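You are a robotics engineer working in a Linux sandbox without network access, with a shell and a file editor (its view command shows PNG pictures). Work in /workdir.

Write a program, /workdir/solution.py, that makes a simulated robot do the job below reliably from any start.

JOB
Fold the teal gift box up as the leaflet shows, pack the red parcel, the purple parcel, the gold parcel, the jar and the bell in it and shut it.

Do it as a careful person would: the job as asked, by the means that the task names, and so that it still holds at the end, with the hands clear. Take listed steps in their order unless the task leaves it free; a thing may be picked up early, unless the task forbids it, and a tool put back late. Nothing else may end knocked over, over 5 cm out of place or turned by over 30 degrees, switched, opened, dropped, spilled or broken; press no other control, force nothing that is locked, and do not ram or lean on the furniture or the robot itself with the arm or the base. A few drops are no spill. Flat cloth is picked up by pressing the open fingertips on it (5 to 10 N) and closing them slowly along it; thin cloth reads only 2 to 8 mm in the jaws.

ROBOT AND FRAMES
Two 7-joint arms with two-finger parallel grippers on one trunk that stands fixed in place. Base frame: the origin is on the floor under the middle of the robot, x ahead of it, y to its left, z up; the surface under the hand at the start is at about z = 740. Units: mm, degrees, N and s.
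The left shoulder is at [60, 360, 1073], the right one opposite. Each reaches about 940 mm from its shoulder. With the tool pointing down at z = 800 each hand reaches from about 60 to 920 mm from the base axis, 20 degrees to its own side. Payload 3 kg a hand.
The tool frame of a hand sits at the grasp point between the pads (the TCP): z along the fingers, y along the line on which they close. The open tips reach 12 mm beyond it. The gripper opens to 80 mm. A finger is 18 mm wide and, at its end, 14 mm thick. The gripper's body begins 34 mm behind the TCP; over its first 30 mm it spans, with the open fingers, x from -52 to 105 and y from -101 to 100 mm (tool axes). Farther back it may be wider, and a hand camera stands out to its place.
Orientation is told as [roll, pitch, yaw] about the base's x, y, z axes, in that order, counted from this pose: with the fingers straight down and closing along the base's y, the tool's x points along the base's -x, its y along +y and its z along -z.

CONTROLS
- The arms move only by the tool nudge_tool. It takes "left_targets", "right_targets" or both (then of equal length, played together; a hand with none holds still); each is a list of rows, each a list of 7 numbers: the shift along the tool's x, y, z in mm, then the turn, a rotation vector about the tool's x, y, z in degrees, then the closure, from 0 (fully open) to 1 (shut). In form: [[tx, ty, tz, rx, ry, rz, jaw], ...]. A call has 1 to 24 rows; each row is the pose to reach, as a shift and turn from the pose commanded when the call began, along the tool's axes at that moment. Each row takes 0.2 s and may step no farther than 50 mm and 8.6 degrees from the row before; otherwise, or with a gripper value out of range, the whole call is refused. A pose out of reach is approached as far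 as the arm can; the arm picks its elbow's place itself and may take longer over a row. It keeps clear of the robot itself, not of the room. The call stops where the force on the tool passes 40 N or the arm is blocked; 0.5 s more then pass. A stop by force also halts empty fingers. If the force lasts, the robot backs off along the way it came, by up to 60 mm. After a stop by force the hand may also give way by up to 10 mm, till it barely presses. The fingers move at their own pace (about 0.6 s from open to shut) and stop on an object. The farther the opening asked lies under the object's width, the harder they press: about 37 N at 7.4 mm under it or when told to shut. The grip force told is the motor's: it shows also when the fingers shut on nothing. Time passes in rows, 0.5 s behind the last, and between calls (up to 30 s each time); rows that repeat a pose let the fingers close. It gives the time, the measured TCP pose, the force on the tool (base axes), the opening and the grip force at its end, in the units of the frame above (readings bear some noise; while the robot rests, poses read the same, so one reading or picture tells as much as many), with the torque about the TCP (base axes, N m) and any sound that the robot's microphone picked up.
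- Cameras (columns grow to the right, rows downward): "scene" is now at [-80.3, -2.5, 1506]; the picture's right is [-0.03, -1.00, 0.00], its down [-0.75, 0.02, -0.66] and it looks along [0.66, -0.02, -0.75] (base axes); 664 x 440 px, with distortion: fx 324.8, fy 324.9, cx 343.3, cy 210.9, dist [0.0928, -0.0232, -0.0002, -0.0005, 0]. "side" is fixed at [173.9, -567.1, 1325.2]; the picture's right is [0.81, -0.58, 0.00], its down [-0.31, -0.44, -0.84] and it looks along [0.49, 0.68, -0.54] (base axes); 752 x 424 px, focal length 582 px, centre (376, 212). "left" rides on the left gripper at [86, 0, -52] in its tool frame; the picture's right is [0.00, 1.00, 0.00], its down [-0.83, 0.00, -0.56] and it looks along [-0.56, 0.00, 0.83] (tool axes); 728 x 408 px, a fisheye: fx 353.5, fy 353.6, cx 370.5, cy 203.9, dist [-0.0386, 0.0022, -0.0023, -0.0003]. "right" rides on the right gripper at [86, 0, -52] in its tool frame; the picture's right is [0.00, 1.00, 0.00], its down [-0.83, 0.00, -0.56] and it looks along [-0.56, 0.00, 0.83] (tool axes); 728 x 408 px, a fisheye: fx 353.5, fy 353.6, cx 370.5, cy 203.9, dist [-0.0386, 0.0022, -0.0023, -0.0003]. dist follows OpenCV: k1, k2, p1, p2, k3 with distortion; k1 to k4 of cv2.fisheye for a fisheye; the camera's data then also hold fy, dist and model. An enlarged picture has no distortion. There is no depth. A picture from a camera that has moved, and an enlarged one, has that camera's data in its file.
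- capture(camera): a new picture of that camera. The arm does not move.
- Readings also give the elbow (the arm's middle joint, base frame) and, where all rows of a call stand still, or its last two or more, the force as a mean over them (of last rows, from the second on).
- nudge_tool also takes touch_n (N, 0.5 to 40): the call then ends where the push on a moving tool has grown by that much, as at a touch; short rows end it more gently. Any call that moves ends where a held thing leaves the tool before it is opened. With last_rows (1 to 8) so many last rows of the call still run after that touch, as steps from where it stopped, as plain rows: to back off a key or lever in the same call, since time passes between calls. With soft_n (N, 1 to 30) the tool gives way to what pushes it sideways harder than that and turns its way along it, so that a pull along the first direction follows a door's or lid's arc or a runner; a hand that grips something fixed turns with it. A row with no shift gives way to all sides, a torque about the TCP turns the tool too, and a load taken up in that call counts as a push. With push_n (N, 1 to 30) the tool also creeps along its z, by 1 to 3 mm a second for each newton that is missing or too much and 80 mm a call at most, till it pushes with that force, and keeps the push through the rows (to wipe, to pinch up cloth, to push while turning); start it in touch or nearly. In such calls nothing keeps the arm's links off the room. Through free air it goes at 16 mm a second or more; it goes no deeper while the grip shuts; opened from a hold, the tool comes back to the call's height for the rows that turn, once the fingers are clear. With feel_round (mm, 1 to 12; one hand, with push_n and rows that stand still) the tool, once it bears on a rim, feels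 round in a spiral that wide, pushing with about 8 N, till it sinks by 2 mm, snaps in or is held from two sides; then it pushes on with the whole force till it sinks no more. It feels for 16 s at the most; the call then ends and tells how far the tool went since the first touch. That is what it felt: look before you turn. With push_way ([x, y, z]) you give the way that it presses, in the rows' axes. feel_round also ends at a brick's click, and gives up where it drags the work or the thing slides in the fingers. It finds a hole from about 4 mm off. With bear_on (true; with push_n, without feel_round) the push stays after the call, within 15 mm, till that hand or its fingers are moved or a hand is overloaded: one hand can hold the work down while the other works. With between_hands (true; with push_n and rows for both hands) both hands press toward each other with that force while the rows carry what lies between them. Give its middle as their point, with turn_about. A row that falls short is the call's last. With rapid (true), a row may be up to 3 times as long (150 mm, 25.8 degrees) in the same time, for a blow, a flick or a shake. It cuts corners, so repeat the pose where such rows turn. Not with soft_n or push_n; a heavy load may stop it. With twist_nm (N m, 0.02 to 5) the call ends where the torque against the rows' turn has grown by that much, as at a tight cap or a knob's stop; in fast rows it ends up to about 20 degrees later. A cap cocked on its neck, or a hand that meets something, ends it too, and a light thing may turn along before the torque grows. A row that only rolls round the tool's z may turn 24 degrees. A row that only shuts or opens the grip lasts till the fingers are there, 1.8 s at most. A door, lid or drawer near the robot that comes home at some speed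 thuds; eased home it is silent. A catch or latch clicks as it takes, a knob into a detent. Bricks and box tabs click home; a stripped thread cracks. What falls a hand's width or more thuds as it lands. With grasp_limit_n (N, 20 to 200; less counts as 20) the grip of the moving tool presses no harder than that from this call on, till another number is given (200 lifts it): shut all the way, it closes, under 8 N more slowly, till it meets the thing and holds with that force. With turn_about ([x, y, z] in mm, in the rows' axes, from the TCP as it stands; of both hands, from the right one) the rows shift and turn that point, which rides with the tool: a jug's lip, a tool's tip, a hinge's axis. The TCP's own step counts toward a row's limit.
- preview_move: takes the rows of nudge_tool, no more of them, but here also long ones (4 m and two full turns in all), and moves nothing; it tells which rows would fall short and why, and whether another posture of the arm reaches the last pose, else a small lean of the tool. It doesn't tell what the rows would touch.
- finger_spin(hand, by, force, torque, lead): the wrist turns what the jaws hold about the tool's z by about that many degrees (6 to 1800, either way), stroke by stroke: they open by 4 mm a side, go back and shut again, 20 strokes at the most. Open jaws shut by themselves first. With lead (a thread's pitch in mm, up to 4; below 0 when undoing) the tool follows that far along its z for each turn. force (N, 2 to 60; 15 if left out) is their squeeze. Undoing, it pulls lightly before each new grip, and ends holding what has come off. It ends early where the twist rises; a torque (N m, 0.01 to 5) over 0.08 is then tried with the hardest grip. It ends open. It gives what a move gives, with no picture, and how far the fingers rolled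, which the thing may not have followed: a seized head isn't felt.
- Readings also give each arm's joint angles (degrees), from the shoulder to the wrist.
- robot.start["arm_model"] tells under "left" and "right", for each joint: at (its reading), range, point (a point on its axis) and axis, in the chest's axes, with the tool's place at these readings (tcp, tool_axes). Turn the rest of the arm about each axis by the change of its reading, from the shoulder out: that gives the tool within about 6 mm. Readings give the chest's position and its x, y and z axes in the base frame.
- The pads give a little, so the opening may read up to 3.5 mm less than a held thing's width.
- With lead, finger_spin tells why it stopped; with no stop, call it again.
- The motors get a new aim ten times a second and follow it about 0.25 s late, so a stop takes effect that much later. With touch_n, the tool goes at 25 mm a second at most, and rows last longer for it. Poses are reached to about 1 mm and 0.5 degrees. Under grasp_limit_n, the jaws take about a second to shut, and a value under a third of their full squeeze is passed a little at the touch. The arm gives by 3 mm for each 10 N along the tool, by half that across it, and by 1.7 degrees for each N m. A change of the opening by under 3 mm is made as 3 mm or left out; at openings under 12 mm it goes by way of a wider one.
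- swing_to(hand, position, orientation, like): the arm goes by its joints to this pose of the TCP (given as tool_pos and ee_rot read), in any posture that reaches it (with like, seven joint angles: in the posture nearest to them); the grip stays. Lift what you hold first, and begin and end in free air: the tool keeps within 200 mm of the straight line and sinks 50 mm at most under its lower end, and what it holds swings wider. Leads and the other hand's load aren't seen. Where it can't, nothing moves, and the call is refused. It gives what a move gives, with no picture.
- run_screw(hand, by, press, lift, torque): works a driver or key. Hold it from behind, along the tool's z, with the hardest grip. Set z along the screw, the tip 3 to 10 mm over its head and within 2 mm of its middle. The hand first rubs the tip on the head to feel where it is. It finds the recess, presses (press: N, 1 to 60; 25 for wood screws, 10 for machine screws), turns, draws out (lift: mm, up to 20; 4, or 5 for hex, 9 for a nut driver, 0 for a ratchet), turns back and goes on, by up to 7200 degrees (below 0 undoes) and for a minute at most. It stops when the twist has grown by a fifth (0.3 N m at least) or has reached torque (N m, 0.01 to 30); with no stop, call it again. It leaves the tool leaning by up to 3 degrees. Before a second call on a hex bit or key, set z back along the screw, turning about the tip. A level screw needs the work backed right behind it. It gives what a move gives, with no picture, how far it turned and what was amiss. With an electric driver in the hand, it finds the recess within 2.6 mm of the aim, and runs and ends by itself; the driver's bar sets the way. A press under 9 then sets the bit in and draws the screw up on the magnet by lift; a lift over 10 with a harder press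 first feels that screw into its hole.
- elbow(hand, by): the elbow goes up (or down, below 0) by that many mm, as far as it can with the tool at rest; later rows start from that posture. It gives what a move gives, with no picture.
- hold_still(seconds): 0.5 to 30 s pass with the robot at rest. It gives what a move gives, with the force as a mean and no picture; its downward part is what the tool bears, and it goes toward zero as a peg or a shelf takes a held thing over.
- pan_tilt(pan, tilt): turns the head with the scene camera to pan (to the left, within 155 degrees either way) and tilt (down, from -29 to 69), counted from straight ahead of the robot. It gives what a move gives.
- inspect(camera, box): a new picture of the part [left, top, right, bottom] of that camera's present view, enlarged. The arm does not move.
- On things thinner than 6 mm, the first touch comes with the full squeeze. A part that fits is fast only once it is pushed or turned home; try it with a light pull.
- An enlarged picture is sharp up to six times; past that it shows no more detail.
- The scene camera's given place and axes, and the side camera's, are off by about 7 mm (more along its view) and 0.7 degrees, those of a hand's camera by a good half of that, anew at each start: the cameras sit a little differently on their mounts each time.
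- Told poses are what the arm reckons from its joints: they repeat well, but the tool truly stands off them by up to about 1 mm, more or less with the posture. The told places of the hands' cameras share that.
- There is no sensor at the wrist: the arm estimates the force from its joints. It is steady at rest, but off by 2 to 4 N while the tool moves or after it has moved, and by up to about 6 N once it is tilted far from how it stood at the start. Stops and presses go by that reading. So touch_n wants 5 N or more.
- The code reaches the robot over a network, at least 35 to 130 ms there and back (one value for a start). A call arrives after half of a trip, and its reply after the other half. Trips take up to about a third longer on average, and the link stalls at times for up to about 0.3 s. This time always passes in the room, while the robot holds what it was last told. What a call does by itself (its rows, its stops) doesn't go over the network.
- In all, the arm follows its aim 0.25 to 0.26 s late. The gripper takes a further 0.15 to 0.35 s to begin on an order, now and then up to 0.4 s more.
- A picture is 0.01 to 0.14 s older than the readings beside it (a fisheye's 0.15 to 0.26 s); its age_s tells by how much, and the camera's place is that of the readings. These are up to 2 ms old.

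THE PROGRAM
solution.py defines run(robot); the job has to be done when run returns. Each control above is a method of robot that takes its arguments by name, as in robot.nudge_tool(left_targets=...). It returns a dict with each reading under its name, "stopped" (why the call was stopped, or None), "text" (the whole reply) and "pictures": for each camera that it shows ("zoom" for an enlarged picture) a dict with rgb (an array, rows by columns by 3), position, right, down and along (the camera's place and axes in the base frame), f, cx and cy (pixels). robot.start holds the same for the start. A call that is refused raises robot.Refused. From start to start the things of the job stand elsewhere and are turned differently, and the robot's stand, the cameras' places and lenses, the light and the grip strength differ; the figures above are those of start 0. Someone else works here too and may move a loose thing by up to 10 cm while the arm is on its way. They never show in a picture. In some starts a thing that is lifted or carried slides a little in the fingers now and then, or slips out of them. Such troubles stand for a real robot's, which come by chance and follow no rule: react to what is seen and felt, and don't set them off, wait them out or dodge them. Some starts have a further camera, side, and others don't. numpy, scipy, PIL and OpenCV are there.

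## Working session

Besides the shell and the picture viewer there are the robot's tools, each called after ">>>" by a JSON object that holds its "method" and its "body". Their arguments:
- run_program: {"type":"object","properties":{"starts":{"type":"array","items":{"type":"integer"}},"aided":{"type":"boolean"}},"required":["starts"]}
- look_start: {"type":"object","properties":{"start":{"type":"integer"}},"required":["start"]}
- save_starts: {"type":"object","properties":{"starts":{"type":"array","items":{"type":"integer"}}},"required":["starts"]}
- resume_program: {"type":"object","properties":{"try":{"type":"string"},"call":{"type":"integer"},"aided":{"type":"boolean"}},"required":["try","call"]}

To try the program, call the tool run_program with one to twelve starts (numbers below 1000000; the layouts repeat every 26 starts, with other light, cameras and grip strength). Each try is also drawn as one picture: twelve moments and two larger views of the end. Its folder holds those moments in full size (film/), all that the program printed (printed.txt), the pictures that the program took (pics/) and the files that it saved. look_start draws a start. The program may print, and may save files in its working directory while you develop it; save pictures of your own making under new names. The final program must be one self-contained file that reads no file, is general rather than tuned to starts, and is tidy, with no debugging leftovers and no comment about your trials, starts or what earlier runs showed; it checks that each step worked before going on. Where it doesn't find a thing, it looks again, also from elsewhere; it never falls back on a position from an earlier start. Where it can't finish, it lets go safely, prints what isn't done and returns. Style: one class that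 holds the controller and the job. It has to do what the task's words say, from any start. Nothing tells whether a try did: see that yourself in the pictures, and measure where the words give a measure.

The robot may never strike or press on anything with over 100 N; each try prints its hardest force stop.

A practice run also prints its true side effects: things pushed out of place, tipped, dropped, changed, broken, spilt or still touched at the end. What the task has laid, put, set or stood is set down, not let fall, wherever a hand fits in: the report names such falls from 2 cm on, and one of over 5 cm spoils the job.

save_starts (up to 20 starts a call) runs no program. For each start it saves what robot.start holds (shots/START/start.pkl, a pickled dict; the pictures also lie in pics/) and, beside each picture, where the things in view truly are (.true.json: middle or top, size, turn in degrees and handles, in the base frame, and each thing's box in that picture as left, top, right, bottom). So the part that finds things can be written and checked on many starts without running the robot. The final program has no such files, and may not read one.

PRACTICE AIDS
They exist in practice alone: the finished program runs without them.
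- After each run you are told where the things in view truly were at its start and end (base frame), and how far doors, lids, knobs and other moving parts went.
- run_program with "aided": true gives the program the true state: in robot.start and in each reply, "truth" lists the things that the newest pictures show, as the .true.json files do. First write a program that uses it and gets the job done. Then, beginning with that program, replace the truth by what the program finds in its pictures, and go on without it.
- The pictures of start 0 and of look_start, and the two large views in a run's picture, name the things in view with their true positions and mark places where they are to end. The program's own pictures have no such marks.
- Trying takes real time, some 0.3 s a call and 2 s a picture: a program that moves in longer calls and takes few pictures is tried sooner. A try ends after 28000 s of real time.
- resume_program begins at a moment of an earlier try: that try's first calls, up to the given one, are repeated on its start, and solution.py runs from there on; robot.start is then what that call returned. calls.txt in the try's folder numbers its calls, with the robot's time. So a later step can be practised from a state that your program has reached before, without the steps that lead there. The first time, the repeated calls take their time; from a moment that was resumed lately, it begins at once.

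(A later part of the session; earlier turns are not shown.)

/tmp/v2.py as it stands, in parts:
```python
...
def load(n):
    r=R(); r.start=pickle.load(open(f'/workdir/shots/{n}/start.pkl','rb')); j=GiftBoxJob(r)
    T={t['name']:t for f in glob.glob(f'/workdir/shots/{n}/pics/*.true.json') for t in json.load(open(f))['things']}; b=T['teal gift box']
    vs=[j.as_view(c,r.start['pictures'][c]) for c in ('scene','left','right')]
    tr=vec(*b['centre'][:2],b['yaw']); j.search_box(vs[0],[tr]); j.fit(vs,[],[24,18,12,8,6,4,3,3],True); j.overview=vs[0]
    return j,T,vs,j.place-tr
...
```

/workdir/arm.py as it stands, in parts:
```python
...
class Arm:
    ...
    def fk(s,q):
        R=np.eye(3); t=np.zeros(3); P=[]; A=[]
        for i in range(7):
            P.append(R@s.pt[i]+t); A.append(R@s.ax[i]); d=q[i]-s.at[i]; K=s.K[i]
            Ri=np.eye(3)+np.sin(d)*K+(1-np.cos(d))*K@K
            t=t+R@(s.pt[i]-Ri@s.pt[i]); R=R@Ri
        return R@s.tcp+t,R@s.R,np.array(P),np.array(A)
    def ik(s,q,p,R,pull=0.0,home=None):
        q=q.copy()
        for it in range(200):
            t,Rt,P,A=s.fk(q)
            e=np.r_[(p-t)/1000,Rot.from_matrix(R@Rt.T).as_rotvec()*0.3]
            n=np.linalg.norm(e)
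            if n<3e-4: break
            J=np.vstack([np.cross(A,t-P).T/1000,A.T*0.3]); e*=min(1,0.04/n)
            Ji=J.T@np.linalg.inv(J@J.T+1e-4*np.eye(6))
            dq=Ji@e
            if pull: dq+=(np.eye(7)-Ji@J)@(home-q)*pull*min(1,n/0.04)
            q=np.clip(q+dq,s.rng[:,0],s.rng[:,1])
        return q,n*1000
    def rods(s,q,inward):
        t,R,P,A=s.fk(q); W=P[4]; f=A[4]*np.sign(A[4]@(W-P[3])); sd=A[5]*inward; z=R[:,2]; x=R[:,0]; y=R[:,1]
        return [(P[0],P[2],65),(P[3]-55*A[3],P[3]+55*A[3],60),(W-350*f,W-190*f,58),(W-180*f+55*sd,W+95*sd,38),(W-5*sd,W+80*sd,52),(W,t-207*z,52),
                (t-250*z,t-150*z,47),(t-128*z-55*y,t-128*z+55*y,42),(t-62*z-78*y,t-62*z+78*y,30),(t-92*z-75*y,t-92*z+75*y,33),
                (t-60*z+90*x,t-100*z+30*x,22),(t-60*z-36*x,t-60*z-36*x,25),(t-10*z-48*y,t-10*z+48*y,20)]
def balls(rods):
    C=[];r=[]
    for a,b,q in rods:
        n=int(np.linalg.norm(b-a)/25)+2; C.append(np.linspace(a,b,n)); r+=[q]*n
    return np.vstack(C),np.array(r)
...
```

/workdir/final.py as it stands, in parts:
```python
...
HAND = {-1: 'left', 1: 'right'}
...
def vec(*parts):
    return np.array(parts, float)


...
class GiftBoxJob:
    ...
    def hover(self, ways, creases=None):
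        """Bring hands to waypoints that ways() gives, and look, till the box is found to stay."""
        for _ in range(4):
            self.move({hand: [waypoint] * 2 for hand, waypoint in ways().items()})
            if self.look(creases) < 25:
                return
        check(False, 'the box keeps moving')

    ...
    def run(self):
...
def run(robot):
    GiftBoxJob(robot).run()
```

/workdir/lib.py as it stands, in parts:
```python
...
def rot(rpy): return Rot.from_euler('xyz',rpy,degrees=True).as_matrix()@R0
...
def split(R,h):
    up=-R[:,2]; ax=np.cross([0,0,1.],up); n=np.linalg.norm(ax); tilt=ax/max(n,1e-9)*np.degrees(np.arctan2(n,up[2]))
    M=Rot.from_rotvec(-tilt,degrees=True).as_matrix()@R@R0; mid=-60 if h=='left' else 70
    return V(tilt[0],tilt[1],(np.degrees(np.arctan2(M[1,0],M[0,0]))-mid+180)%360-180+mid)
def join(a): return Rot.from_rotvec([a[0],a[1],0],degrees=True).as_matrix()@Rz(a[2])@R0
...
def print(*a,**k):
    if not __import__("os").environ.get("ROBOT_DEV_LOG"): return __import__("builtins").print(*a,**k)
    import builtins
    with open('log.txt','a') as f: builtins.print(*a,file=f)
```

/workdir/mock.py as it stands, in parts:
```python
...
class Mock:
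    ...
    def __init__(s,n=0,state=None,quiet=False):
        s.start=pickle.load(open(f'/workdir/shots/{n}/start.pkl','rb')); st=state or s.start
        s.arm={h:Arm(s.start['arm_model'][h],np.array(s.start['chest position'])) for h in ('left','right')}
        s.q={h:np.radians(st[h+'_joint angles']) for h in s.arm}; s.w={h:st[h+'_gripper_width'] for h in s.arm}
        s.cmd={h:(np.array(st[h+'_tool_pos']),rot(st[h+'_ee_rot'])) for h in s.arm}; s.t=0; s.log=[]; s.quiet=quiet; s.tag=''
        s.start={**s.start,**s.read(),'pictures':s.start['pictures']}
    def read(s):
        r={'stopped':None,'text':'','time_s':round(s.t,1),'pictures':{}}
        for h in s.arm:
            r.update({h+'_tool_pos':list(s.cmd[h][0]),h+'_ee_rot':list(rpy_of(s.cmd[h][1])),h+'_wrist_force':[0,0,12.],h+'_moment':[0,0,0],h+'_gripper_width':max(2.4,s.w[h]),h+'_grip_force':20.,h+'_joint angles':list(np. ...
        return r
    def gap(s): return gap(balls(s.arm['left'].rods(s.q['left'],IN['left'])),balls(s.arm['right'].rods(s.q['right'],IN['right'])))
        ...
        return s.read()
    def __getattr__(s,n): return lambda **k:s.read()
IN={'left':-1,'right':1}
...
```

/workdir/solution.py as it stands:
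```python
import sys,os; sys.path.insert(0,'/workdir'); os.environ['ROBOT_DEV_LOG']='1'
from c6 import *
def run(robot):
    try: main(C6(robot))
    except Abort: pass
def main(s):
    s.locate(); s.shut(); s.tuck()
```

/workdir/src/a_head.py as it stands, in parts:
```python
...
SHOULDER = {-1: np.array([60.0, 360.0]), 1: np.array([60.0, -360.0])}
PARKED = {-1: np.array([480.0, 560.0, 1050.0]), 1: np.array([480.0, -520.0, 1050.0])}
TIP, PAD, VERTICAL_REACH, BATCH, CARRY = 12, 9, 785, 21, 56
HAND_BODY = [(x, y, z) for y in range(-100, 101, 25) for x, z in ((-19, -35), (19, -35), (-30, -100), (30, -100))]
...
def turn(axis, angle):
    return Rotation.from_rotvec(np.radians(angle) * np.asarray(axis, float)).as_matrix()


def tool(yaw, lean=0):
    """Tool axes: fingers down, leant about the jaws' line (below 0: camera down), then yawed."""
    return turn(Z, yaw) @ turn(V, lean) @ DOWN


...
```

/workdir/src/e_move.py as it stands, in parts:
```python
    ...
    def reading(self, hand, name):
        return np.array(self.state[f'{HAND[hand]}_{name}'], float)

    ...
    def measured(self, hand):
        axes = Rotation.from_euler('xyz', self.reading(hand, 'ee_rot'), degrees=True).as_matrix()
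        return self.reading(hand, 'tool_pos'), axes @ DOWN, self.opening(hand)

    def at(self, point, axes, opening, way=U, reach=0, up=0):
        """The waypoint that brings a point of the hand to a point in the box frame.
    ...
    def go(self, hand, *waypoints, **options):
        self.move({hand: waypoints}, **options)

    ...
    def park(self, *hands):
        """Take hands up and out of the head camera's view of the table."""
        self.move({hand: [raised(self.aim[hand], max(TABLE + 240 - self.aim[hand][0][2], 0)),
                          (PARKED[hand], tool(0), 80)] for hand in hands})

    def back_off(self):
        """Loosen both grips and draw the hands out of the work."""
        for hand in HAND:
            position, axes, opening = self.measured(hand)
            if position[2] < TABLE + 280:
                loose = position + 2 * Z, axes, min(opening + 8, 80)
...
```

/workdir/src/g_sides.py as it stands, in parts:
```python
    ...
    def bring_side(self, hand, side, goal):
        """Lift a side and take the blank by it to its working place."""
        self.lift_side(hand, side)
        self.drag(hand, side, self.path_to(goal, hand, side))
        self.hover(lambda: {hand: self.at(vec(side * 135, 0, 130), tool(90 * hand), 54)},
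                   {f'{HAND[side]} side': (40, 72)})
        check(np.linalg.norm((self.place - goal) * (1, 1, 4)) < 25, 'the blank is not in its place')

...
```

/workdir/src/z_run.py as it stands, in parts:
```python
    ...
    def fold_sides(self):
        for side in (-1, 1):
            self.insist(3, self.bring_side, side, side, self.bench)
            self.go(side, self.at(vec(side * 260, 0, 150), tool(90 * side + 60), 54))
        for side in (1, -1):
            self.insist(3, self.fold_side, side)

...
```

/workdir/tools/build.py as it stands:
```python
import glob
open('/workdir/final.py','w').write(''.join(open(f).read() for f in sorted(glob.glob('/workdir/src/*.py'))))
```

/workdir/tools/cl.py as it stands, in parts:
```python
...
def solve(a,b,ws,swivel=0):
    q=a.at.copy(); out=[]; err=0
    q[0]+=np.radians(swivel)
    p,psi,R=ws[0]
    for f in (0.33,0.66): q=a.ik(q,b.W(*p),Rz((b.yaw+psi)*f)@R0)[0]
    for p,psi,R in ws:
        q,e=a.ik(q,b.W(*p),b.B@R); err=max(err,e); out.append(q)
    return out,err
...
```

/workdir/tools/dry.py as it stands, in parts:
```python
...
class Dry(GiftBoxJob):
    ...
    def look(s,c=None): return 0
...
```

```bash
cd /workdir && cat > tools/dry1.py <<'E'
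import sys; sys.path.insert(0,'/workdir/tools')
from dry import *
n=int(sys.argv[1]); pat=sys.argv[2].split(',')
class D(Dry):
    def nudge(s,rows,**k):
        super().nudge(rows,**k); l=s.robot.log[-1]
        if l[0] in pat or pat==['all']: print(len(s.robot.log),l,*[f"{HAND[h][0]}{((s.aim[h][0]-vec(*s.place[:2],740))@turn(Z,s.place[2])).astype(int)}{np.degrees(s.robot.q[HAND[h]]).astype(int)}" for h in rows])
D(n).run()
E
export OMP_NUM_THREADS=1 OPENBLAS_NUM_THREADS=1; python tools/dry1.py 1 all | sed 's/  */ /g' | head -26; python tools/dry1.py 0 fold_side,hold_down,push_side,fold_ear,fold_sides,raise_front,fold_front,tuck_flap | sed 's/  */ /g'
```

```text
1 ('calibrate', 324, 0, (35, 'rj4'), 4) l[-169 267 310][-13 -12 -11 136 -3 56 -23] r[-239 -810 310][ -3 -16 -16 138 -5 56 -16]
2 ('calibrate', 540, 0, (41, 'lj4'), 8) l[ 0 45 261][-1 24 0 92 6 82 17]
3 ('calibrate', 234, 0, (34, 'rj4'), 8) l[ 53 172 261][ -21 23 13 97 -5 59 -116] r[ -47 -222 261][ 28 31 9 85 0 56 -43]
4 ('lift_side', 115, 0, (32, 'lj4'), 8) l[-135 0 117][ -9 11 16 142 -6 27 -73]
5 ('rock', 133, 0, (31, 'lj4'), 7) l[-146 0 8][ -1 27 6 141 -19 9 -63]
6 ('rock', 146, 0, (33, 'lj4'), 0) l[-142 0 9][ -1 28 6 140 -19 9 -63]
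7 ('rock', 147, 0, (33, 'lj4'), 1) l[-142 0 1][ -1 29 5 140 -19 8 -63]
8 ('rock', 87, 0, (35, 'lj4'), 4) l[-130 0 16][-11 38 17 115 -6 59 -75]
9 ('rock', 86, 0, (33, 'lj4'), 12) l[-147 0 18][ -4 26 9 141 -18 13 -64]
10 ('lift_side', 114, 0, (33, 'lj4'), 5) l[-135 0 117][-12 12 19 140 -8 27 -72]
11 ('prise', 135, 0, (27, 'lj4'), 14) l[-149 0 17][ 6 27 -4 143 -32 -1 -50]
12 ('prise', 152, 0, (30, 'lj4'), 0) l[-153 0 16][ 7 27 -4 144 -32 -1 -49]
13 ('prise', 138, 0, (28, 'lj4'), 9) l[-151 0 45][-12 22 17 141 -21 17 -62]
14 ('prise', 136, 0, (33, 'lj4'), 0) l[-137 0 53][-13 22 18 139 -20 20 -63]
15 ('prise', 136, 0, (33, 'lj4'), 1) l[-143 0 58][-14 21 18 140 -19 20 -64]
16 ('lift_side', 128, 0, (30, 'lj4'), 5) l[-135 0 117][-19 10 26 143 -10 26 -70]
17 ('drag', 132, 0, (31, 'lj4'), 4) l[-129 0 26][-12 26 15 139 -25 16 -59]
18 ('drag', 138, 0, (35, 'lj4'), 1) l[-121 0 40][-13 24 17 138 -23 18 -61]
19 ('drag', 147, 0, (18, 'lj4'), 6) l[-121 0 37][ -47 28 32 138 -42 21 -158]
20 ('drag', 232, 0, (31, 'lj4'), 9) l[-121 0 112][ -60 16 47 142 -26 28 -170]
21 ('bring_side', 226, 0, (31, 'lj4'), 9) l[-135 0 142][ -66 11 54 142 -17 31 -177]
22 ('fold_sides', 236, 0, (32, 'lj4'), 6) l[-260 0 162][ -66 11 41 135 -12 36 -134]
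23 ('lift_side', 184, 0, (57, 'rj2'), 9) r[135 0 117][52 42 -4 88 4 49 46]
24 ('rock', 209, 0, (47, 'rj2'), 5) r[146 0 8][50 52 -3 89 6 37 44]
25 ('rock', 237, 0, (47, 'rj2'), 0) r[142 0 9][51 52 -3 88 6 37 44]
26 ('rock', 239, 0, (46, 'rj2'), 0) r[142 0 1][51 53 -3 88 6 37 44]
22 ('fold_sides', 246, 0, (20, 'lj4'), 5) l[-260 0 162][ -85 -14 77 151 26 34 -150]
41 ('fold_sides', 159, 0, (38, 'rj4'), 9) r[260 0 162][ 33 8 2 136 0 35 -23]
42 ('fold_side', 61, 0, (22, 'lj4'), 8) r[175 10 132][ 45 20 -2 123 1 36 41] l[-77 10 121][ -94 -15 108 148 48 32 -117]
43 ('hold_down', -16, 0, (25, 'lj3'), 12) l[-49 10 9][-116 -35 138 139 79 31 -136]
44 ('push_side', -26, 0, (46, 'rj4'), 5) r[105 -20 37][ 50 35 -1 115 1 28 48]
45 ('push_side', -33, 0, (59, 'rj4'), 1) r[ 97 -20 24][ 51 38 -1 113 1 28 48]
46 ('push_side', -33, 0, (50, 'rj4'), 5) r[145 -19 119][ 48 21 -2 123 1 34 45]
47 ('fold_ear', -3, 0, (32, 'rj4'), 6) r[119 -66 36][ 53 31 -1 124 1 24 50]
48 ('fold_ear', -12, 0, (51, 'rj4'), 2) r[115 -43 36][ 51 33 -1 120 1 26 49]
49 ('fold_ear', -12, 0, (46, 'rj4'), 4) r[117 -88 96][ 55 21 -1 128 1 29 53]
50 ('fold_ear', -24, 0, (47, 'rj4'), 4) r[119 66 36][ 45 42 -3 103 4 34 39]
51 ('fold_ear', -13, 0, (57, 'rj2'), 2) r[115 43 36][ 47 40 -3 106 3 32 41]
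52 ('fold_ear', -27, 0, (54, 'rj2'), 4) r[117 88 96][ 45 37 -3 100 3 42 39]
53 ('push_side', -38, 0, (49, 'rj4'), 9) r[120 -20 47][ 51 33 -2 118 3 28 45]
54 ('push_side', -33, 0, (50, 'rj4'), 5) r[145 -19 119][ 50 21 -3 123 2 34 44]
55 ('fold_side', -30, 0, (26, 'lj4'), 11) l[-49 10 110][ -99 -16 118 147 50 31 -115]
56 ('fold_side', 38, 0, (25, 'lj4'), 3) r[175 10 132][ 47 20 -4 123 2 36 40] l[-77 10 121][ -97 -12 111 149 44 31 -115]
57 ('fold_side', 57, 0, (24, 'lj4'), 7) l[-175 9 132][-90 -33 95 148 55 42 -40] r[ 77 9 121][ 31 29 16 113 -2 30 -42]
58 ('hold_down', 41, 0, (52, 'rj2'), 5) r[49 9 9][ 36 46 12 104 -5 22 -39]
59 ('push_side', -15, 0, (21, 'lj4'), 13) l[-105 -19 37][-101 -35 124 148 72 30 -42]
60 ('push_side', -26, 0, (26, 'lj4'), 1) l[-97 -19 24][-103 -37 127 146 75 29 -43]
61 ('push_side', -17, 0, (20, 'lj4'), 15) l[-145 -20 119][-82 -26 94 154 51 34 -33]
62 ('fold_ear', -5, 0, (24, 'lj4'), 12) l[-119 66 36][-117 -39 130 134 61 33 -37]
63 ('fold_ear', -15, 0, (33, 'lj3'), 1) l[-115 43 36][-115 -37 130 138 62 30 -37]
64 ('fold_ear', -9, 0, (33, 'lj3'), 5) l[-117 88 96][-111 -34 120 133 51 38 -29]
65 ('fold_ear', 7, 0, (0, 'lj3'), 42) l[-119 -66 36][-135 -16 155 159 51 8 -30]
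66 ('fold_ear', 5, 0, (9, 'lj3'), 1) l[-115 -43 36][-134 -18 153 155 48 11 -28]
67 ('fold_ear', 6, 0, (5, 'lj4'), 53) l[-117 -88 96][-115 7 116 168 -24 16 25]
68 ('push_side', 12, 0, (9, 'lj4'), 48) l[-120 -19 47][-118 -22 136 151 54 19 -33]
69 ('push_side', 14, 0, (16, 'lj4'), 31) l[-145 -20 119][-83 -7 89 157 20 23 -11]
70 ('fold_side', 41, 0, (57, 'rj2'), 4) r[ 49 9 110][ 34 34 15 108 -3 30 -39]
71 ('fold_side', 66, 0, (19, 'lj4'), 9) l[-175 9 132][-98 -7 100 152 17 27 -13] r[ 77 9 121][ 31 30 16 113 -2 30 -42]
72 ('fold_front', 73, 0, (22, 'lj4'), 8) r[ 92 -149 141][ 34 13 25 139 5 16 -36] l[-82 59 121][-129 -13 139 140 37 32 -110]
73 ('hold_down', 69, 0, (9, 'lj3'), 8) l[-49 81 8][-138 -34 155 129 59 27 -124]
74 ('raise_front', 52, 0, (27, 'rj6'), 18) r[ 28 -122 5][ 83 44 -26 120 -49 -5 24]
75 ('raise_front', -20, 0, (28, 'rj6'), 3) r[ 32 -35 97][ 58 31 -7 118 -42 6 1]
76 ('raise_front', -10, 0, (35, 'rj6'), 6) r[ 28 -145 134][ 74 20 -13 129 -46 10 14]
82 ('fold_front', 22, 0, (12, 'lj3'), 6) l[-49 81 100][-130 -21 143 134 43 32 -112]
83 ('fold_front', 44, 0, (24, 'lj3'), 5) l[-220 59 142][-129 -12 124 142 19 32 -110]
201 ('tuck_flap', -11, 0, (46, 'rj4'), 6) r[ 26 -57 100][ 55 29 -2 116 0 25 -36]
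202 ('tuck_flap', 3, 0, (33, 'lj4'), 7) l[-105 142 127][-119 -54 114 103 54 78 -153]
203 ('tuck_flap', -43, 0, (22, 'lj7'), 10) l[14 90 46][-125 -60 132 87 45 92 -187]
204 ('tuck_flap', -44, 0, (21, 'lj7'), 1) l[14 86 46][-125 -60 132 88 45 91 -187] r[ 26 -29 86][ 58 33 -6 114 -3 20 -34]
205 ('tuck_flap', -26, 0, (21, 'lj7'), 1) l[14 87 46][-125 -60 132 88 45 91 -187] r[ 26 -36 67][ 58 35 -6 114 -3 18 -33]
206 ('tuck_flap', -13, 0, (21, 'lj7'), 0) l[14 87 46][-125 -60 132 88 45 91 -187] r[ 26 -36 67][ 58 35 -6 114 -3 18 -33]
207 ('tuck_flap', -44, 0, (21, 'lj7'), 4) l[14 88 46][-125 -60 132 87 45 92 -187] r[ 26 -32 61][ 43 38 6 105 8 36 -47]
208 ('tuck_flap', -89, 0, (33, 'rj4'), 9) r[ 170 -109 142][ 54 7 -6 140 1 31 -3]
209 ('tuck_flap', 10, 0, (22, 'lj7'), 7) l[-200 59 162][ -98 -49 96 133 61 59 -141]
Done.
```

```bash
cd /workdir && cat > /tmp/j.py <<'E'
import sys,pickle,numpy as np
for r,step in (('044',3),('048',5),('064',4),('073',3)):
    f=open(f'/workdir/runs/{r}_start0/trace.pkl','rb'); L=[]
    try:
        while 1: L.append(pickle.load(f))
    except EOFError: pass
    print(r); last=None
    for i,(n,k,s) in enumerate(L):
        if 'left_tool_pos' not in s: continue
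        q=np.array([s['left_joint angles'],s['right_joint angles']])
        if last is None or abs(q-last).max()>25:
            print(i,*[f"{h[0]}{np.array(s[h+'_tool_pos']).astype(int)}y{s[h+'_ee_rot'][2]:.0f}{np.array(s[h+'_joint angles']).astype(int)}" for h in ('left','right')]); last=q
E
python /tmp/j.py | sed 's/  */ /g'; cat runs/014_start0/solution.py | head -30;  cat runs/014_start0/printed.txt | cut -c1-400 | head -20
```

```text
044
0 l[421 113 754]y-86[ 23 25 5 145 -28 7 -28] r[ 640 -282 1008]y0[ 5 10 2 115 0 54 8]
4 l[439 113 769]y-86[ -5 34 31 126 -4 49 -57] r[ 640 -282 1008]y0[ 5 10 2 115 0 54 8]
6 l[421 113 763]y-86[ 15 23 13 145 -26 12 -31] r[ 640 -281 1007]y0[ 5 10 2 115 0 54 8]
7 l[426 113 757]y-86[ 40 25 -12 146 -45 0 -11] r[ 640 -281 1007]y0[ 5 10 2 115 0 54 8]
9 l[426 112 786]y-86[ 13 19 16 146 -22 15 -35] r[ 640 -282 1007]y0[ 5 10 2 115 0 54 8]
10 l[444 114 790]y-86[ -3 29 30 128 -2 48 -57] r[ 640 -282 1007]y0[ 5 10 2 115 0 54 8]
12 l[433 113 766]y-86[ 14 24 14 144 -25 14 -33] r[ 640 -281 1008]y0[ 5 10 2 115 0 54 8]
14 l[480 311 781]y-180[ -33 22 31 147 -42 17 -142] r[ 640 -282 1007]y0[ 5 10 2 115 0 54 8]
17 l[478 385 890]y-90[-49 -3 46 152 4 29 -96] r[ 640 -282 1007]y0[ 5 10 2 115 0 54 8]
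18 l[478 385 890]y-90[-49 -2 46 152 4 29 -96] r[478 39 754]y0[ 33 37 8 119 -9 22 49]
22 l[478 385 890]y-90[-49 -3 46 152 4 29 -96] r[480 56 768]y0[ 51 45 -2 95 -19 63 62]
24 l[478 385 890]y-90[-49 -2 46 152 4 29 -96] r[477 38 763]y0[ 36 35 6 119 -9 25 50]
28 l[478 385 890]y-90[-49 -2 46 152 4 29 -96] r[477 60 790]y-0[ 49 40 0 100 -17 58 61]
30 l[478 385 890]y-90[-49 -3 46 152 4 29 -96] r[478 49 765]y0[ 37 36 6 117 -8 26 50]
33 l[493 234 756]y-90[-19 29 26 144 -20 8 -65] r[477 59 850]y0[ 36 26 8 118 -6 35 49]
048
0 l[494 235 756]y-90[-19 29 26 144 -20 8 -65] r[458 77 778]y0[ 40 35 6 116 -7 29 53]
13 l[478 358 848]y0[-23 5 22 153 -4 21 3] r[568 69 834]y-0[35 38 5 99 -4 42 42]
14 l[477 358 848]y0[-23 5 22 153 -4 21 3] r[479 138 756]y90[ 26 47 21 106 -21 23 -29]
29 l[510 268 858]y-90[-17 9 27 145 -9 26 -72] r[330 66 869]y90[ 24 14 32 136 -15 31 -21]
31 l[563 236 756]y-90[-13 33 22 132 -7 15 -76] r[442 154 839]y96[ 40 32 8 117 -60 11 12]
34 l[563 236 756]y-90[-13 33 22 132 -7 15 -76] r[381 152 836]y91[ 25 31 29 123 -32 17 -11]
064
0 l[540 407 869]y-90[-30 10 23 140 -8 29 -90] r[410 128 763]y90[ 24 42 26 116 -34 22 -14]
1 l[540 407 869]y-90[-30 10 23 141 -8 29 -90] r[397 129 782]y95[ 72 35 -15 118 -96 22 60]
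2 l[ 662 387 1006]y80[-19 20 12 99 14 73 66] r[397 129 782]y95[ 72 35 -15 119 -96 22 60]
3 l[ 675 280 1002]y137[-20 42 16 79 42 101 104] r[397 129 782]y95[ 72 35 -15 119 -96 22 60]
4 l[680 280 912]y130[-19 44 15 86 41 87 87] r[413 129 764]y90[ 24 42 26 116 -32 22 -16]
5 l[545 280 949]y84[-26 8 19 135 62 63 38] r[414 128 764]y90[ 24 42 26 116 -32 21 -16]
7 l[667 280 920]y126[-21 40 17 92 41 83 83] r[414 128 764]y90[ 24 42 26 116 -32 21 -16]
8 l[628 280 905]y36[-37 27 30 131 105 61 -60] r[414 128 764]y90[ 24 42 26 116 -32 21 -16]
10 l[670 280 903]y63[-28 29 26 116 65 50 23] r[414 128 764]y90[ 24 42 26 116 -32 21 -16]
12 l[669 280 903]y63[-28 29 26 116 65 50 23] r[484 -29 919]y60[-12 11 48 141 0 12 -26]
13 l[669 280 903]y63[-28 29 26 116 65 50 23] r[644 45 840]y34[-24 79 62 91 13 42 -67]
14 l[670 280 903]y62[-28 29 26 115 65 50 23] r[624 74 859]y-2[ 76 47 -40 101 17 25 37]
16 l[669 281 903]y63[-28 29 26 116 65 50 23] r[627 57 856]y16[ 7 42 33 111 29 -1 -25]
17 l[635 421 999]y-30[-24 10 18 117 -4 53 -33] r[627 57 855]y16[ 7 42 33 111 29 -1 -25]
18 l[644 334 840]y-34[-40 56 32 91 33 82 -91] r[628 57 855]y16[ 7 42 33 111 29 -1 -25]
19 l[623 306 858]y2[ 37 24 -24 136 38 -1 -19] r[628 56 855]y16[ 7 42 33 111 29 -1 -25]
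21 l[ 585 441 1020]y-70[-16 0 7 125 0 53 -79] r[627 57 855]y16[ 7 42 33 111 29 -1 -25]
23 l[541 520 999]y-90[ -20 -1 2 132 0 49 -109] r[ 559 -100 961]y-0[ 26 10 0 122 0 47 27]
24 l[541 520 999]y-90[ -20 -1 2 131 0 49 -108] r[ 499 -101 771]y-27[ 31 27 0 133 0 18 57]
27 l[541 521 999]y-90[ -20 -1 2 131 0 49 -108] r[487 262 776]y-0[51 60 6 68 -7 51 59]
29 l[541 521 999]y-90[ -20 -1 2 131 0 49 -108] r[470 -58 864]y-0[ 31 13 5 135 -2 30 38]
30 l[541 521 999]y-90[ -20 -1 2 131 0 49 -108] r[ 617 -100 772]y83[ 12 39 12 110 -15 31 -48]
33 l[541 521 999]y-90[ -20 -1 2 131 0 49 -108] r[486 195 777]y0[48 49 5 88 -6 42 55]
35 l[541 521 999]y-90[ -20 -1 2 131 0 49 -108] r[470 -58 864]y-0[ 31 13 4 135 -1 30 37]
36 l[541 521 999]y-90[ -20 -1 2 131 0 49 -108] r[ 707 -206 772]y55[ 8 45 5 98 -6 36 -37]
42 l[541 521 999]y-90[ -20 -1 2 131 0 49 -108] r[487 128 780]y0[ 45 41 3 103 -4 35 51]
46 l[541 521 999]y-90[ -20 -1 2 131 0 49 -108] r[471 -58 864]y0[ 33 13 2 135 0 30 36]
47 l[541 521 999]y-90[ -20 -1 2 131 0 49 -108] r[ 551 -200 768]y90[ 11 28 5 132 -8 19 -66]
50 l[541 521 999]y-90[ -20 -1 2 131 0 49 -108] r[462 170 774]y90[ 42 45 11 98 -13 37 -29]
52 l[541 521 999]y-90[ -20 -1 2 131 0 49 -108] r[470 -58 862]y90[ 21 14 13 135 -6 30 -49]
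53 l[541 520 999]y-90[ -20 -1 2 131 0 49 -108] r[725 -69 777]y90[ 17 54 7 79 -8 46 -62]
56 l[542 521 999]y-90[ -20 -1 2 131 0 49 -108] r[511 170 783]y90[ 39 49 11 89 -13 42 -33]
58 l[542 521 999]y-90[ -20 -1 2 131 0 49 -108] r[470 -58 871]y90[ 21 13 14 135 -6 31 -49]
60 l[ 680 342 1000]y-90[-12 17 10 107 14 56 -99] r[411 -27 889]y90[ -4 8 45 145 85 24 -129]
073
0 l[ 680 343 1000]y-90[-14 17 13 107 13 57 -98] r[391 211 779]y0[ 61 42 0 104 -42 28 98]
3 l[449 225 916]y-81[ -8 9 18 131 19 71 -85] r[522 -49 910]y0[ 18 14 15 125 -5 40 37]
4 l[448 224 916]y-81[ -8 9 18 132 19 71 -85] r[488 80 860]y-12[ 14 33 26 111 27 44 33]
5 l[551 391 969]y-30[-14 -1 10 136 0 44 -33] r[488 80 861]y-12[ 14 33 26 111 27 44 33]
6 l[488 300 859]y12[-11 14 11 134 25 57 -1] r[488 80 860]y-12[ 14 33 26 111 27 44 33]
9 l[461 301 815]y7[-15 13 15 146 48 38 -32] r[460 80 815]y-7[ 8 36 37 124 37 13 12]
11 l[461 301 815]y7[-15 13 15 146 48 38 -32] r[411 179 842]y90[ 32 34 24 111 -30 31 -11]
12 l[616 281 859]y-138[ -13 30 21 108 -4 62 -129] r[411 178 841]y90[ 32 34 24 111 -30 30 -11]
13 l[559 187 786]y179[ -9 46 28 99 -11 75 -156] r[411 178 841]y90[ 32 34 24 111 -30 30 -11]
import sys,os
sys.path.insert(0,'/workdir')
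from lib import *
def run(robot):
    b=Bot(robot); log=[]
    t=b.truth['teal gift box']; b.setbox(*t['centre'][:2],t['yaw'])
    def rec(h):
        log.append((h,b.pos(h),b.R(h),np.array(b.last[h+'_joint angles']),np.array(b.last[h+'_elbow'])))
        print(h,b.loc(b.pos(h)),np.array(b.last[h+'_joint angles']),np.array(b.last[h+'_elbow']))
    b.go('right',(V(450,-400,1000),))
    for p,o in (((127,0,100),(-90,0,0)),((127,0,60),(-90,-20,0)),((127,0,60),(-90,20,0)),((127,0,60),(-90,0,0)),((-127,0,60),(-90,0,0)),((0,250,60),(0,0,0)),((0,250,80),(0,-30,0)),((0,0,100),(0,30,0)),((0,0,60),(0,0,0)),((0,0,80),(-180,0,0)),((0,0,80),(-180,0,-30)),((0,0,80),(-90,0,0)),((0,0,80),(0,0,0)),((0,0,80),(90,0,0)),((0,0,80),(0,0,0))):
        b.go('left',(b.W(*p),b.O(*o))); rec('left')
    b.go('left',(V(450,450,1000),))
    for p,o in (((-100,-40,100),(0,0,0)),((-100,-40,100),(90,0,0)),((-100,-40,100),(90,30,0)),((-100,-40,100),(90,0,0)),((-100,-40,100),(180,0,0)),((-100,-40,100),(226,0,0)),((-100,-40,100),(226,20,-20)),((0,-40,100),(180,30,0)),((100,-40,100),(90,0,0)),((100,-40,100),(0,0,0)),((0,-40,100),(-60,0,0)),((0,-40,100),(-90,30,0))):
        b.go('right',(b.W(*p),b.O(*o))); rec('right')
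        if o[0] in (90,226): b.call('capture',camera='side'); b.call('capture',camera='scene')
    r=robot.preview_move(right_targets=[[0,0,0,0,0,40,0]]); print(r)
    pickle.dump(log,open('log.pkl','wb'))
left [127.    0.3  99.7] [  4.7  40.2  17.   97.4 -15.7  44.7 -56.9] [ 321.1  314.  1264.1]
left [127.2   0.3  60. ] [-10.4  46.7  29.6 102.8  -3.4  29.4 -73.2] [ 342.1  370.1 1236.9]
left [126.9  -0.2  59.8] [ 19.1  48.1   5.6  86.3 -25.9  58.2 -46.6] [ 330.8  257.1 1223. ]
left [127.   -0.2  60.5] [  6.8  44.2  14.5  96.5 -15.8  41.2 -56.8] [ 333.   306.9 1243.9]
left [-126.9    1.2   59.7] [ 12.6  18.5  16.9 145.  -18.5  17.9 -39.7] [ 225.8  298.1 1348.2]
left [ -0.2 250.3  59.8] [  1.9  21.2  -2.9 138.3   2.7  20.5   0.6] [ 250.9  358.1 1338.2]
left [ -0.2 250.4  80.2] [-29.5  21.7  21.8 134.7  40.9  34.6 -41.3] [ 238.9  426.1 1337.9]
left [  0.8   0.4 100.5] [ 36.7  31.1  -5.6 110.2 -24.9  59.6  52.6] [ 251.9  227.  1301. ]
left [-0.1  0.  60.1] [ 19.   28.8   5.6 124.2  -5.8  27.2  33. ] [ 269.   279.9 1310. ]
left [ 0.3  0.1 79.8] [ -16.1   34.    39.7  122.6  -37.8   35.9 -125.6] [ 295.1  373.  1298.7]
left [ 0.4 -0.  80.2] [  8.   26.4  13.3 127.3 -95.8  17.2 -65.7] [ 268.1  312.  1320. ]
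left [ 0.   0.  80.2] [ -2.9  29.2  26.6 123.7 -24.   32.2 -44.6] [ 280.1  333.9 1313.2]
left [ 0.6  0.5 79.8] [ 15.   26.3   9.3 124.6  -8.   29.5  34.5] [ 261.9  291.9 1320.1]
left [ 0.1  0.7 80.2] [ 33.8  26.2  -8.4 124.6   7.1  29.8 114.1] [ 242.8  251.9 1321. ]
left [-0.1  0.2 80.7] [ 16.2  26.1   8.4 124.7  -7.4  29.7  34. ] [ 261.   289.1 1321.1]
right [-99.9 -39.3  99.8] [ 29.8  29.6  17.  115.9 -13.7  36.6  52. ] [ 243.  -227.  1308.9]
right [-99.6 -39.5 100.1] [ 14.9  33.4  32.4 115.1 -28.2  39.4 -28.7] [ 272.8 -257.9 1299.1]
right [-99.8 -39.1  99.8] [ -8.5  41.8  48.5 127.7 -19.9   8.8 -46.9] [ 318.  -336.  1272.1]
right [-99.7 -39.3 100.5] [ 15.8  32.8  31.3 115.5 -26.7  38.5 -29.6] [ 270.  -255.8 1299.7]
right [-99.9 -39.8 100.4] [   1.5   40.2   47.   114.   -42.5   44.5 -110.1] [ 304.9 -292.9 1278. ]
```

```bash
cd /workdir && cat > /tmp/ns.py <<'E'
import sys; sys.path.insert(0,'/workdir')
from mock import *
import glob
m=Mock(0); D=[]
for d in sorted(glob.glob('/workdir/runs/*_start0/trace.pkl')):
    f=open(d,'rb'); L=[]
    try:
        while 1: L.append(pickle.load(f))
    except EOFError: pass
    for (_,_,a),(n,k,b) in zip(L,L[1:]):
        if n!='nudge_tool' or 'left_tool_pos' not in a or b['stopped'] or 'short' in b['text']: continue
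        for h in ('left','right'):
            t=k.get(h+'_targets')
            if t: D.append((h,np.radians(a[h+'_joint angles']),np.radians(b[h+'_joint angles']),np.array(t)))
seen=set(); E=[]
for x in D:
    key=(x[0],tuple(np.round(np.degrees(x[1])/4)),tuple(np.round(np.degrees(x[2])/4)))
    if key not in seen and abs(x[1]-x[2]).max()>.15: seen.add(key); E.append(x)
print(len(D),len(E)); pickle.dump(E,open('/tmp/ns.pkl','wb'))
out=[]
for h,q0,q1,t in E:
    a=m.arm[h]; p0,R0_,_,_=a.fk(q0); q=q0
    for r in t: q,_=a.ik(q,p0+R0_@r[:3],R0_@Rot.from_rotvec(r[3:6],degrees=True).as_matrix())
    p1,R1,P,A=a.fk(q1); q,_=a.ik(q,p1,R1)
    J=np.vstack([np.cross(A,p1-P).T/1000,A.T]); n=np.linalg.svd(J)[2][-1]; n*=np.sign(n[2])
    out.append((h[0],np.degrees((q1-q)@n),len(t),np.degrees(q0).astype(int),np.degrees(q1).astype(int)))
r=np.array([o[1] for o in out]); print(np.percentile(abs(r),[50,75,90,97,100]))
for o in sorted(out,key=lambda o:-abs(o[1]))[:22]: print(o[0],round(o[1],1),*o[2:])
E
export OMP_NUM_THREADS=1 OPENBLAS_NUM_THREADS=1; python /tmp/ns.py | sed 's/  */ /g'
```

```text
1016 441
[ 0.8 1.8 3.7 5.9 57.9]
l -57.9 7 [ -9 4 24 144 5 52 -153] [ 33 19 -11 143 16 46 -176]
l 28.7 24 [ 75 34 -56 140 44 6 -2] [-53 50 43 103 22 75 -94]
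l -26.8 17 [-32 22 34 133 -25 30 21] [-30 17 24 157 -47 9 39]
l 20.6 14 [ 77 35 -57 140 46 6 -4] [-33 18 35 135 64 23 -86]
l 17.3 14 [ 76 35 -57 140 44 5 -2] [-50 24 51 136 53 16 -79]
l 15.1 24 [ 73 33 -55 140 34 6 3] [-52 54 43 100 20 76 -91]
l 11.6 4 [ 26 23 -11 121 142 -9 -125] [ 46 32 -27 115 140 -19 -107]
l -10.3 20 [-14 19 19 135 -12 27 15] [ -1 14 6 161 -14 4 19]
r -9.1 24 [ 97 60 -60 100 29 40 47] [-22 56 54 108 34 33 -82]
r -7.4 24 [ 97 61 -61 101 29 39 46] [-24 58 56 108 31 32 -80]
l 6.6 16 [-33 6 27 122 -3 52 -33] [-48 49 39 103 26 74 -95]
l 6.5 20 [-10 -2 21 167 5 14 5] [ -20 10 30 144 -10 26 -131]
l -6.2 6 [ -31 -16 60 165 59 28 -112] [ -25 -38 54 168 59 49 -109]
l -5.9 7 [ -5 16 9 157 -18 7 22] [-15 -2 26 167 6 14 5]
r -5.7 24 [ 99 63 -61 101 33 39 45] [-25 60 57 110 28 30 -79]
l -5.4 6 [-20 29 32 144 -34 7 -43] [-53 14 71 155 -15 13 -54]
r -5.2 13 [ 10 36 31 118 26 -4 -21] [-30 71 63 104 9 37 -68]
l -5.2 7 [ -2 16 7 157 -13 6 18] [-10 -2 21 167 5 14 5]
l 4.9 19 [ 3 24 29 133 -21 25 50] [-34 34 35 141 -44 13 -49]
l -4.8 4 [ 35 17 -20 142 46 -3 -26] [ 75 34 -57 140 44 6 -2]
l -4.8 24 [-43 49 34 100 28 77 -94] [ 34 19 -22 142 29 -2 -13]
l -4.7 7 [-30 19 26 153 -45 12 38] [-49 -4 59 167 13 15 -4]
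```

```bash
cd /workdir && cat > /tmp/ns2.py <<'E'
import sys; sys.path.insert(0,'/workdir')
from mock import *
m=Mock(0); E=pickle.load(open('/tmp/ns.pkl','rb')); X=[];Y=[];H=[]
def null(a,q):
    p,R,P,A=a.fk(q); n=np.linalg.svd(np.vstack([np.cross(A,p-P).T/1000,A.T]))[2][-1]; return n
for h,q0,q1,t in E:
    a=m.arm[h]; p0,R0_,_,_=a.fk(q0); q=q0; f=np.zeros(21); prev=None
    for r in t:
        qo=q; q,_=a.ik(q,p0+R0_@r[:3],R0_@Rot.from_rotvec(r[3:6],degrees=True).as_matrix()); n=null(a,q)
        if prev is not None and n@prev<0: n=-n
        prev=n; f+=np.r_[n*np.degrees(q),n*57,n*np.degrees(q-qo)]
    p1,R1,P,A=a.fk(q1); q,_=a.ik(q,p1,R1); X.append(f); Y.append(np.degrees((q1-q)@prev)); H.append(h)
X=np.array(X);Y=np.array(Y);H=np.array(H); np.set_printoptions(precision=3)
for h in ('left','right'):
    x=X[H==h][:,[0,2,4,6,7,9,11,13,14,16,18]]; y=Y[H==h]; w=np.ones(len(y))
    for i in range(20):
        c=np.linalg.lstsq(x*w[:,None],y*w,rcond=None)[0]; r=y-x@c; w=1/np.sqrt(1+r**2)
    print(h,len(y),c,np.percentile(abs(y),[50,90]),np.percentile(abs(r),[50,90]))
E
export OMP_NUM_THREADS=1 OPENBLAS_NUM_THREADS=1; python /tmp/ns2.py | sed 's/  */ /g'
```

```text
left 204 [-0. -0.01 0.002 -0.005 0.003 0.004 -0.014 -0.02 0.009 -0.055 -0.05 ] [1.083 4.431] [0.623 4.496]
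right 237 [ 0.002 -0.004 0.001 -0.003 -0.006 -0.003 -0. -0.001 -0.006 -0.02 -0.024] [0.599 2.808] [0.469 2.727]
```

```bash
cd /workdir && python - <<'E'
p='/workdir/src/e_move.py'; s=open(p).read()
s=s.replace('''                          (PARKED[hand], tool(0), 80)] for hand in hands})
''','''                          (PARKED[hand], tool(0), 80)] for hand in hands})
        for hand in hands:
            if abs(self.reading(hand, 'joint angles') - PARKED_JOINTS).max() > 25:
                self.state = self.robot.swing_to(hand=HAND[hand], position=PARKED[hand].tolist(),
                                                 orientation=[0, 0, 0], like=PARKED_JOINTS)
                self.aim[hand] = self.measured(hand)
''')
s=s.replace('''"""Take hands up and out of the head camera's view of the table."""''','''"""Take hands up and out of the head camera's view of the table, the elbows upright."""''')
open(p,'w').write(s)
p='/workdir/src/a_head.py'; s=open(p).read()
s=s.replace("PARKED = {-1: np.array([480.0, 560.0, 1050.0]), 1: np.array([480.0, -520.0, 1050.0])}\n","PARKED = {-1: np.array([480.0, 540.0, 1050.0]), 1: np.array([480.0, -540.0, 1050.0])}\nPARKED_JOINTS = [-23, -9, 0, 135, 0, 54, -23]\n")
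open(p,'w').write(s)
p='/workdir/src/g_sides.py'; s=open(p).read()
s=s.replace('''        self.hover(lambda: {hand: self.at(vec(side * 135, 0, 130), tool(90 * hand), 54)},
                   {f'{HAND[side]} side': (40, 72)})
''','''        self.park(hand)
        self.look({f'{HAND[side]} side': (40, 72)})
''')
open(p,'w').write(s)
p='/workdir/src/z_run.py'; s=open(p).read()
s=s.replace("            self.go(side, self.at(vec(side * 260, 0, 150), tool(90 * side + 60), 54))\n","")
open(p,'w').write(s)
p='/workdir/mock.py'; s=open(p).read()
s=s.replace("    def __getattr__","""    def swing_to(s,hand,position,orientation,like):
        p,R=np.array(position,float),rot(orientation); s.q[hand],e=s.arm[hand].ik(np.radians(like),p,R); s.cmd[hand]=(p,R); s.t+=3
        return s.read()
    def __getattr__""")
s=s.replace("        s.q={h:np.radians","        for a in s.arm.values(): a.rng[3,0]=np.radians(29)\n        s.q={h:np.radians")
open(p,'w').write(s)
p='/workdir/arm.py'; s=open(p).read()
s=s.replace("""            dq=Ji@e
""","""            dq=Ji@e
            for _ in range(2):
                stuck=((q<=s.rng[:,0]+1e-6)&(dq<0))|((q>=s.rng[:,1]-1e-6)&(dq>0))
                if not stuck.any(): break
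                J=J*~stuck; dq=J.T@np.linalg.solve(J@J.T+1e-3*np.eye(6),e)
""").replace("range(200)","range(60)")
open(p,'w').write(s)
E
python tools/build.py; export OMP_NUM_THREADS=1 OPENBLAS_NUM_THREADS=1; python tools/dry1.py 1 all | sed 's/  */ /g' > /tmp/o; head -1 /tmp/o; awk -F'[(,]' '$3<5 || $4>1' /tmp/o | head -40
```

```text
1 ('calibrate', 324, 0, (36, 'lj4'), 5) l[-170 247 310][-12 -14 -10 137 -2 56 -20] r[-240 -830 310][ -4 -14 -18 137 -5 56 -18]
44 ('push_side', -21, 0, (42, 'rj2'), 5) r[105 -20 37][ 33 56 23 79 -26 48 65]
45 ('push_side', -27, 0, (39, 'rj2'), 1) r[ 97 -20 24][ 35 59 23 76 -27 48 65]
46 ('push_side', -29, 0, (42, 'rj2'), 4) r[145 -20 119][ 27 43 27 91 -24 50 63]
47 ('fold_ear', -13, 0, (43, 'rj7'), 8) r[119 -66 36][ 33 50 24 92 -27 43 70]
48 ('fold_ear', -16, 0, (46, 'rj2'), 2) r[115 -43 36][ 33 53 24 87 -27 45 68]
49 ('fold_ear', -29, 0, (46, 'rj7'), 3) r[117 -88 96][ 32 42 27 96 -25 46 71]
50 ('fold_ear', -35, 0, (16, 'rj4'), 7) r[119 66 36][ 32 66 22 60 -25 57 56]
53 ('push_side', -21, 0, (42, 'rj4'), 18) r[120 -20 47][ 32 53 24 84 -26 47 65]
54 ('push_side', -29, 0, (46, 'rj2'), 4) r[145 -20 119][ 27 43 27 91 -23 50 63]
55 ('fold_side', -19, 0, (32, 'lj4'), 6) l[-49 10 110][ -8 11 6 141 18 28 -108]
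60 ('push_side', -1, 0, (29, 'lj4'), 1) l[-97 -19 24][ 2 23 -6 144 13 12 -16]
62 ('fold_ear', 1, 0, (34, 'lj4'), 7) l[-119 66 36][ 3 29 -10 128 13 22 -17]
63 ('fold_ear', -2, 0, (41, 'lj4'), 1) l[-115 43 36][ 3 27 -10 132 13 20 -17]
64 ('fold_ear', 1, 0, (42, 'lj4'), 4) l[-117 88 96][ 5 24 -13 125 10 31 -14]
75 ('raise_front', -30, 0, (42, 'rj2'), 2) r[ 32 -35 97][ 34 53 27 84 -60 32 3]
76 ('raise_front', -19, 0, (47, 'rj2'), 5) r[ 28 -145 134][ 38 41 29 98 -61 33 15]
77 ('roll_front', 3, 0, (45, 'rj2'), 5) r[ 32 -99 96][ 27 53 38 89 -45 36 -5]
78 ('roll_front', -13, 0, (42, 'rj2'), 4) r[ 32 -64 66][ 31 56 32 85 -51 32 -2]
81 ('roll_front', 2, 0, (33, 'rj2'), 6) r[ 32 -61 31][ 27 66 38 78 -42 38 -14]
95 ('raise_back', 163, 55, (0, 'lj4'), 39) l[-89 190 262][-25 73 31 29 27 118 119]
96 ('raise_back', 158, 20, (0, 'lj4'), 8) r[ 61 -70 22][ 24 62 35 81 -39 42 -18] l[-89 194 172][-29 83 55 29 0 108 107]
104 ('fold_wing', 213, 3, (0, 'rj2'), 18) r[144 160 100][ 8 99 75 29 -4 64 -54]
108 ('fold_wing', 214, 16, (0, 'lj4'), 14) l[-144 160 100][-41 89 58 39 0 104 -72]
230 ('tip_lid', 4, 16, (0, 'lj4'), 20) l[-33 23 203][-17 27 27 102 8 84 -78]
241 ('tuck_flap', 30, 6, (0, 'lj4'), 24) l[14 90 46][ -5 59 26 72 -12 87 -158]
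245 ('tuck_flap', -10, 0, (40, 'lj2'), 4) l[14 88 46][ -5 59 26 73 -12 87 -158] r[ 26 -32 61][ 19 57 36 84 -28 49 -28]
246 ('tuck_flap', -11, 0, (42, 'rj2'), 8) r[ 170 -109 142][ 10 21 35 125 -19 38 9]
Done.
```

```bash
cd /workdir && cat >> mock.py <<'E'
NAMES='upper elbow fore bar wrist link flange hand body1 body2 cam black fingers'.split()
def closest(m):
    A=m.arm['left'].rods(m.q['left'],-1); B=m.arm['right'].rods(m.q['right'],1)
    L=sorted((round(gap(balls([a]),balls([b]))),NAMES[i],NAMES[j]) for i,a in enumerate(A) for j,b in enumerate(B))
    return ' '.join(f'{a}-{b}:{g}' for g,a,b in L[:3])
E
sed -i 's/for h in rows\])$/for h in rows],__import__("mock").closest(s.robot) if l[1]<10 else "")/' tools/dry1.py; export OMP_NUM_THREADS=1 OPENBLAS_NUM_THREADS=1; for n in 1 0; do python tools/dry1.py $n all | sed 's/  */ /g' > /tmp/o$n & done; wait; awk -F'[(,]' '$3<5 || $4>1' /tmp/o1 | sed -n '2p;4p;7p;10p;12p;14,16p;23,25p'; awk -F'[(,]' '$3<5 || $4>1' /tmp/o0 | head -30
```

```text
45 ('push_side', -27, 0, (39, 'rj2'), 1) r[ 97 -20 24][ 35 59 23 76 -27 48 65] bar-link:-27 wrist-link:-26 bar-flange:-22
47 ('fold_ear', -13, 0, (43, 'rj7'), 8) r[119 -66 36][ 33 50 24 92 -27 43 70] wrist-hand:-9 wrist-link:-1 bar-link:2
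50 ('fold_ear', -35, 0, (16, 'rj4'), 7) r[119 66 36][ 32 66 22 60 -25 57 56] wrist-wrist:24 bar-wrist:25 wrist-bar:31
55 ('fold_side', -19, 0, (32, 'lj4'), 6) l[-49 10 110][ -8 11 6 141 18 28 -108] wrist-hand:21 bar-link:26 wrist-link:27
62 ('fold_ear', 1, 0, (34, 'lj4'), 7) l[-119 66 36][ 3 29 -10 128 13 22 -17] wrist-link:2 bar-link:3 bar-flange:7
64 ('fold_ear', 1, 0, (42, 'lj4'), 4) l[-117 88 96][ 5 24 -13 125 10 31 -14] wrist-flange:22 bar-flange:23 wrist-link:33
75 ('raise_front', -30, 0, (42, 'rj2'), 2) r[ 32 -35 97][ 34 53 27 84 -60 32 3] wrist-body2:-30 wrist-body1:-22 bar-body2:-16
76 ('raise_front', -19, 0, (47, 'rj2'), 5) r[ 28 -145 134][ 38 41 29 98 -61 33 15] wrist-body1:47 link-body1:52 wrist-body2:61
108 ('fold_wing', 214, 16, (0, 'lj4'), 14) l[-144 160 100][-41 89 58 39 0 104 -72] 
230 ('tip_lid', 4, 16, (0, 'lj4'), 20) l[-33 23 203][-17 27 27 102 8 84 -78] fingers-flange:82 fingers-link:85 fingers-hand:89
241 ('tuck_flap', 30, 6, (0, 'lj4'), 24) l[14 90 46][ -5 59 26 72 -12 87 -158] 
43 ('push_side', -12, 0, (47, 'rj4'), 5) r[105 -20 37][ 24 39 24 114 -28 32 68] wrist-hand:-12 bar-link:-5 wrist-link:-4
44 ('push_side', -13, 0, (50, 'rj7'), 1) r[ 97 -20 24][ 25 41 23 112 -29 31 69] bar-link:-13 wrist-link:-13 bar-flange:-8
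45 ('push_side', -15, 0, (50, 'rj7'), 4) r[145 -19 119][ 15 25 31 123 -21 36 61] wrist-body2:-15 bar-body2:-14 bar-hand:-9
46 ('fold_ear', -9, 0, (32, 'rj4'), 8) r[119 -66 36][ 24 35 24 122 -30 27 73] wrist-hand:-9 bar-hand:0 bar-link:4
47 ('fold_ear', -13, 0, (46, 'rj7'), 2) r[115 -43 36][ 23 37 24 119 -30 29 70] wrist-hand:-12 bar-hand:-3 bar-link:-1
48 ('fold_ear', -34, 0, (43, 'rj7'), 4) r[117 -88 96][ 21 25 31 127 -24 32 71] wrist-hand:-34 bar-hand:-28 wrist-body2:-23
49 ('fold_ear', -30, 0, (48, 'rj4'), 4) r[119 66 36][ 20 45 23 102 -27 38 59] black-body1:35 bar-wrist:38 wrist-wrist:39
52 ('push_side', -10, 0, (49, 'rj4'), 9) r[120 -20 47][ 21 36 25 117 -28 32 67] wrist-hand:-10 bar-hand:-4 bar-link:10
53 ('push_side', -15, 0, (51, 'rj4'), 4) r[145 -19 119][ 14 25 31 123 -22 36 61] wrist-body2:-15 bar-body2:-14 bar-hand:-9
54 ('fold_side', -4, 0, (23, 'lj4'), 7) l[-49 10 110][ 5 6 9 150 23 21 -97] wrist-hand:35 bar-hand:40 black-body1:41
59 ('push_side', -1, 0, (19, 'lj4'), 1) l[-97 -19 24][ 11 19 0 154 3 6 7] body1-black:-1 body2-black:11 body1-body1:21
74 ('raise_front', -27, 0, (51, 'rj6'), 3) r[ 32 -35 97][ 30 34 21 114 -71 18 19] wrist-body2:-27 wrist-body1:-20 bar-body2:-11
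75 ('raise_front', -15, 0, (48, 'rj4'), 7) r[ 28 -145 134][ 35 23 25 126 -69 21 28] wrist-body1:49 link-body1:51 wrist-body2:63
77 ('roll_front', -8, 0, (49, 'rj6'), 7) r[ 32 -64 66][ 28 38 24 116 -56 16 7] wrist-hand:1 wrist-body2:2 bar-hand:18
206 ('tuck_flap', -8, 0, (49, 'lj2'), 5) l[14 88 46][ -3 50 25 90 -7 78 -155] r[ 26 -32 61][ 29 40 21 105 -8 36 -36] black-body1:-8 black-body2:-3 bar-flange:6
207 ('tuck_flap', -7, 0, (33, 'rj4'), 7) r[ 170 -109 142][ 32 8 14 140 -3 31 0] wrist-hand:151 bar-link:152 bar-hand:153
Done.
```

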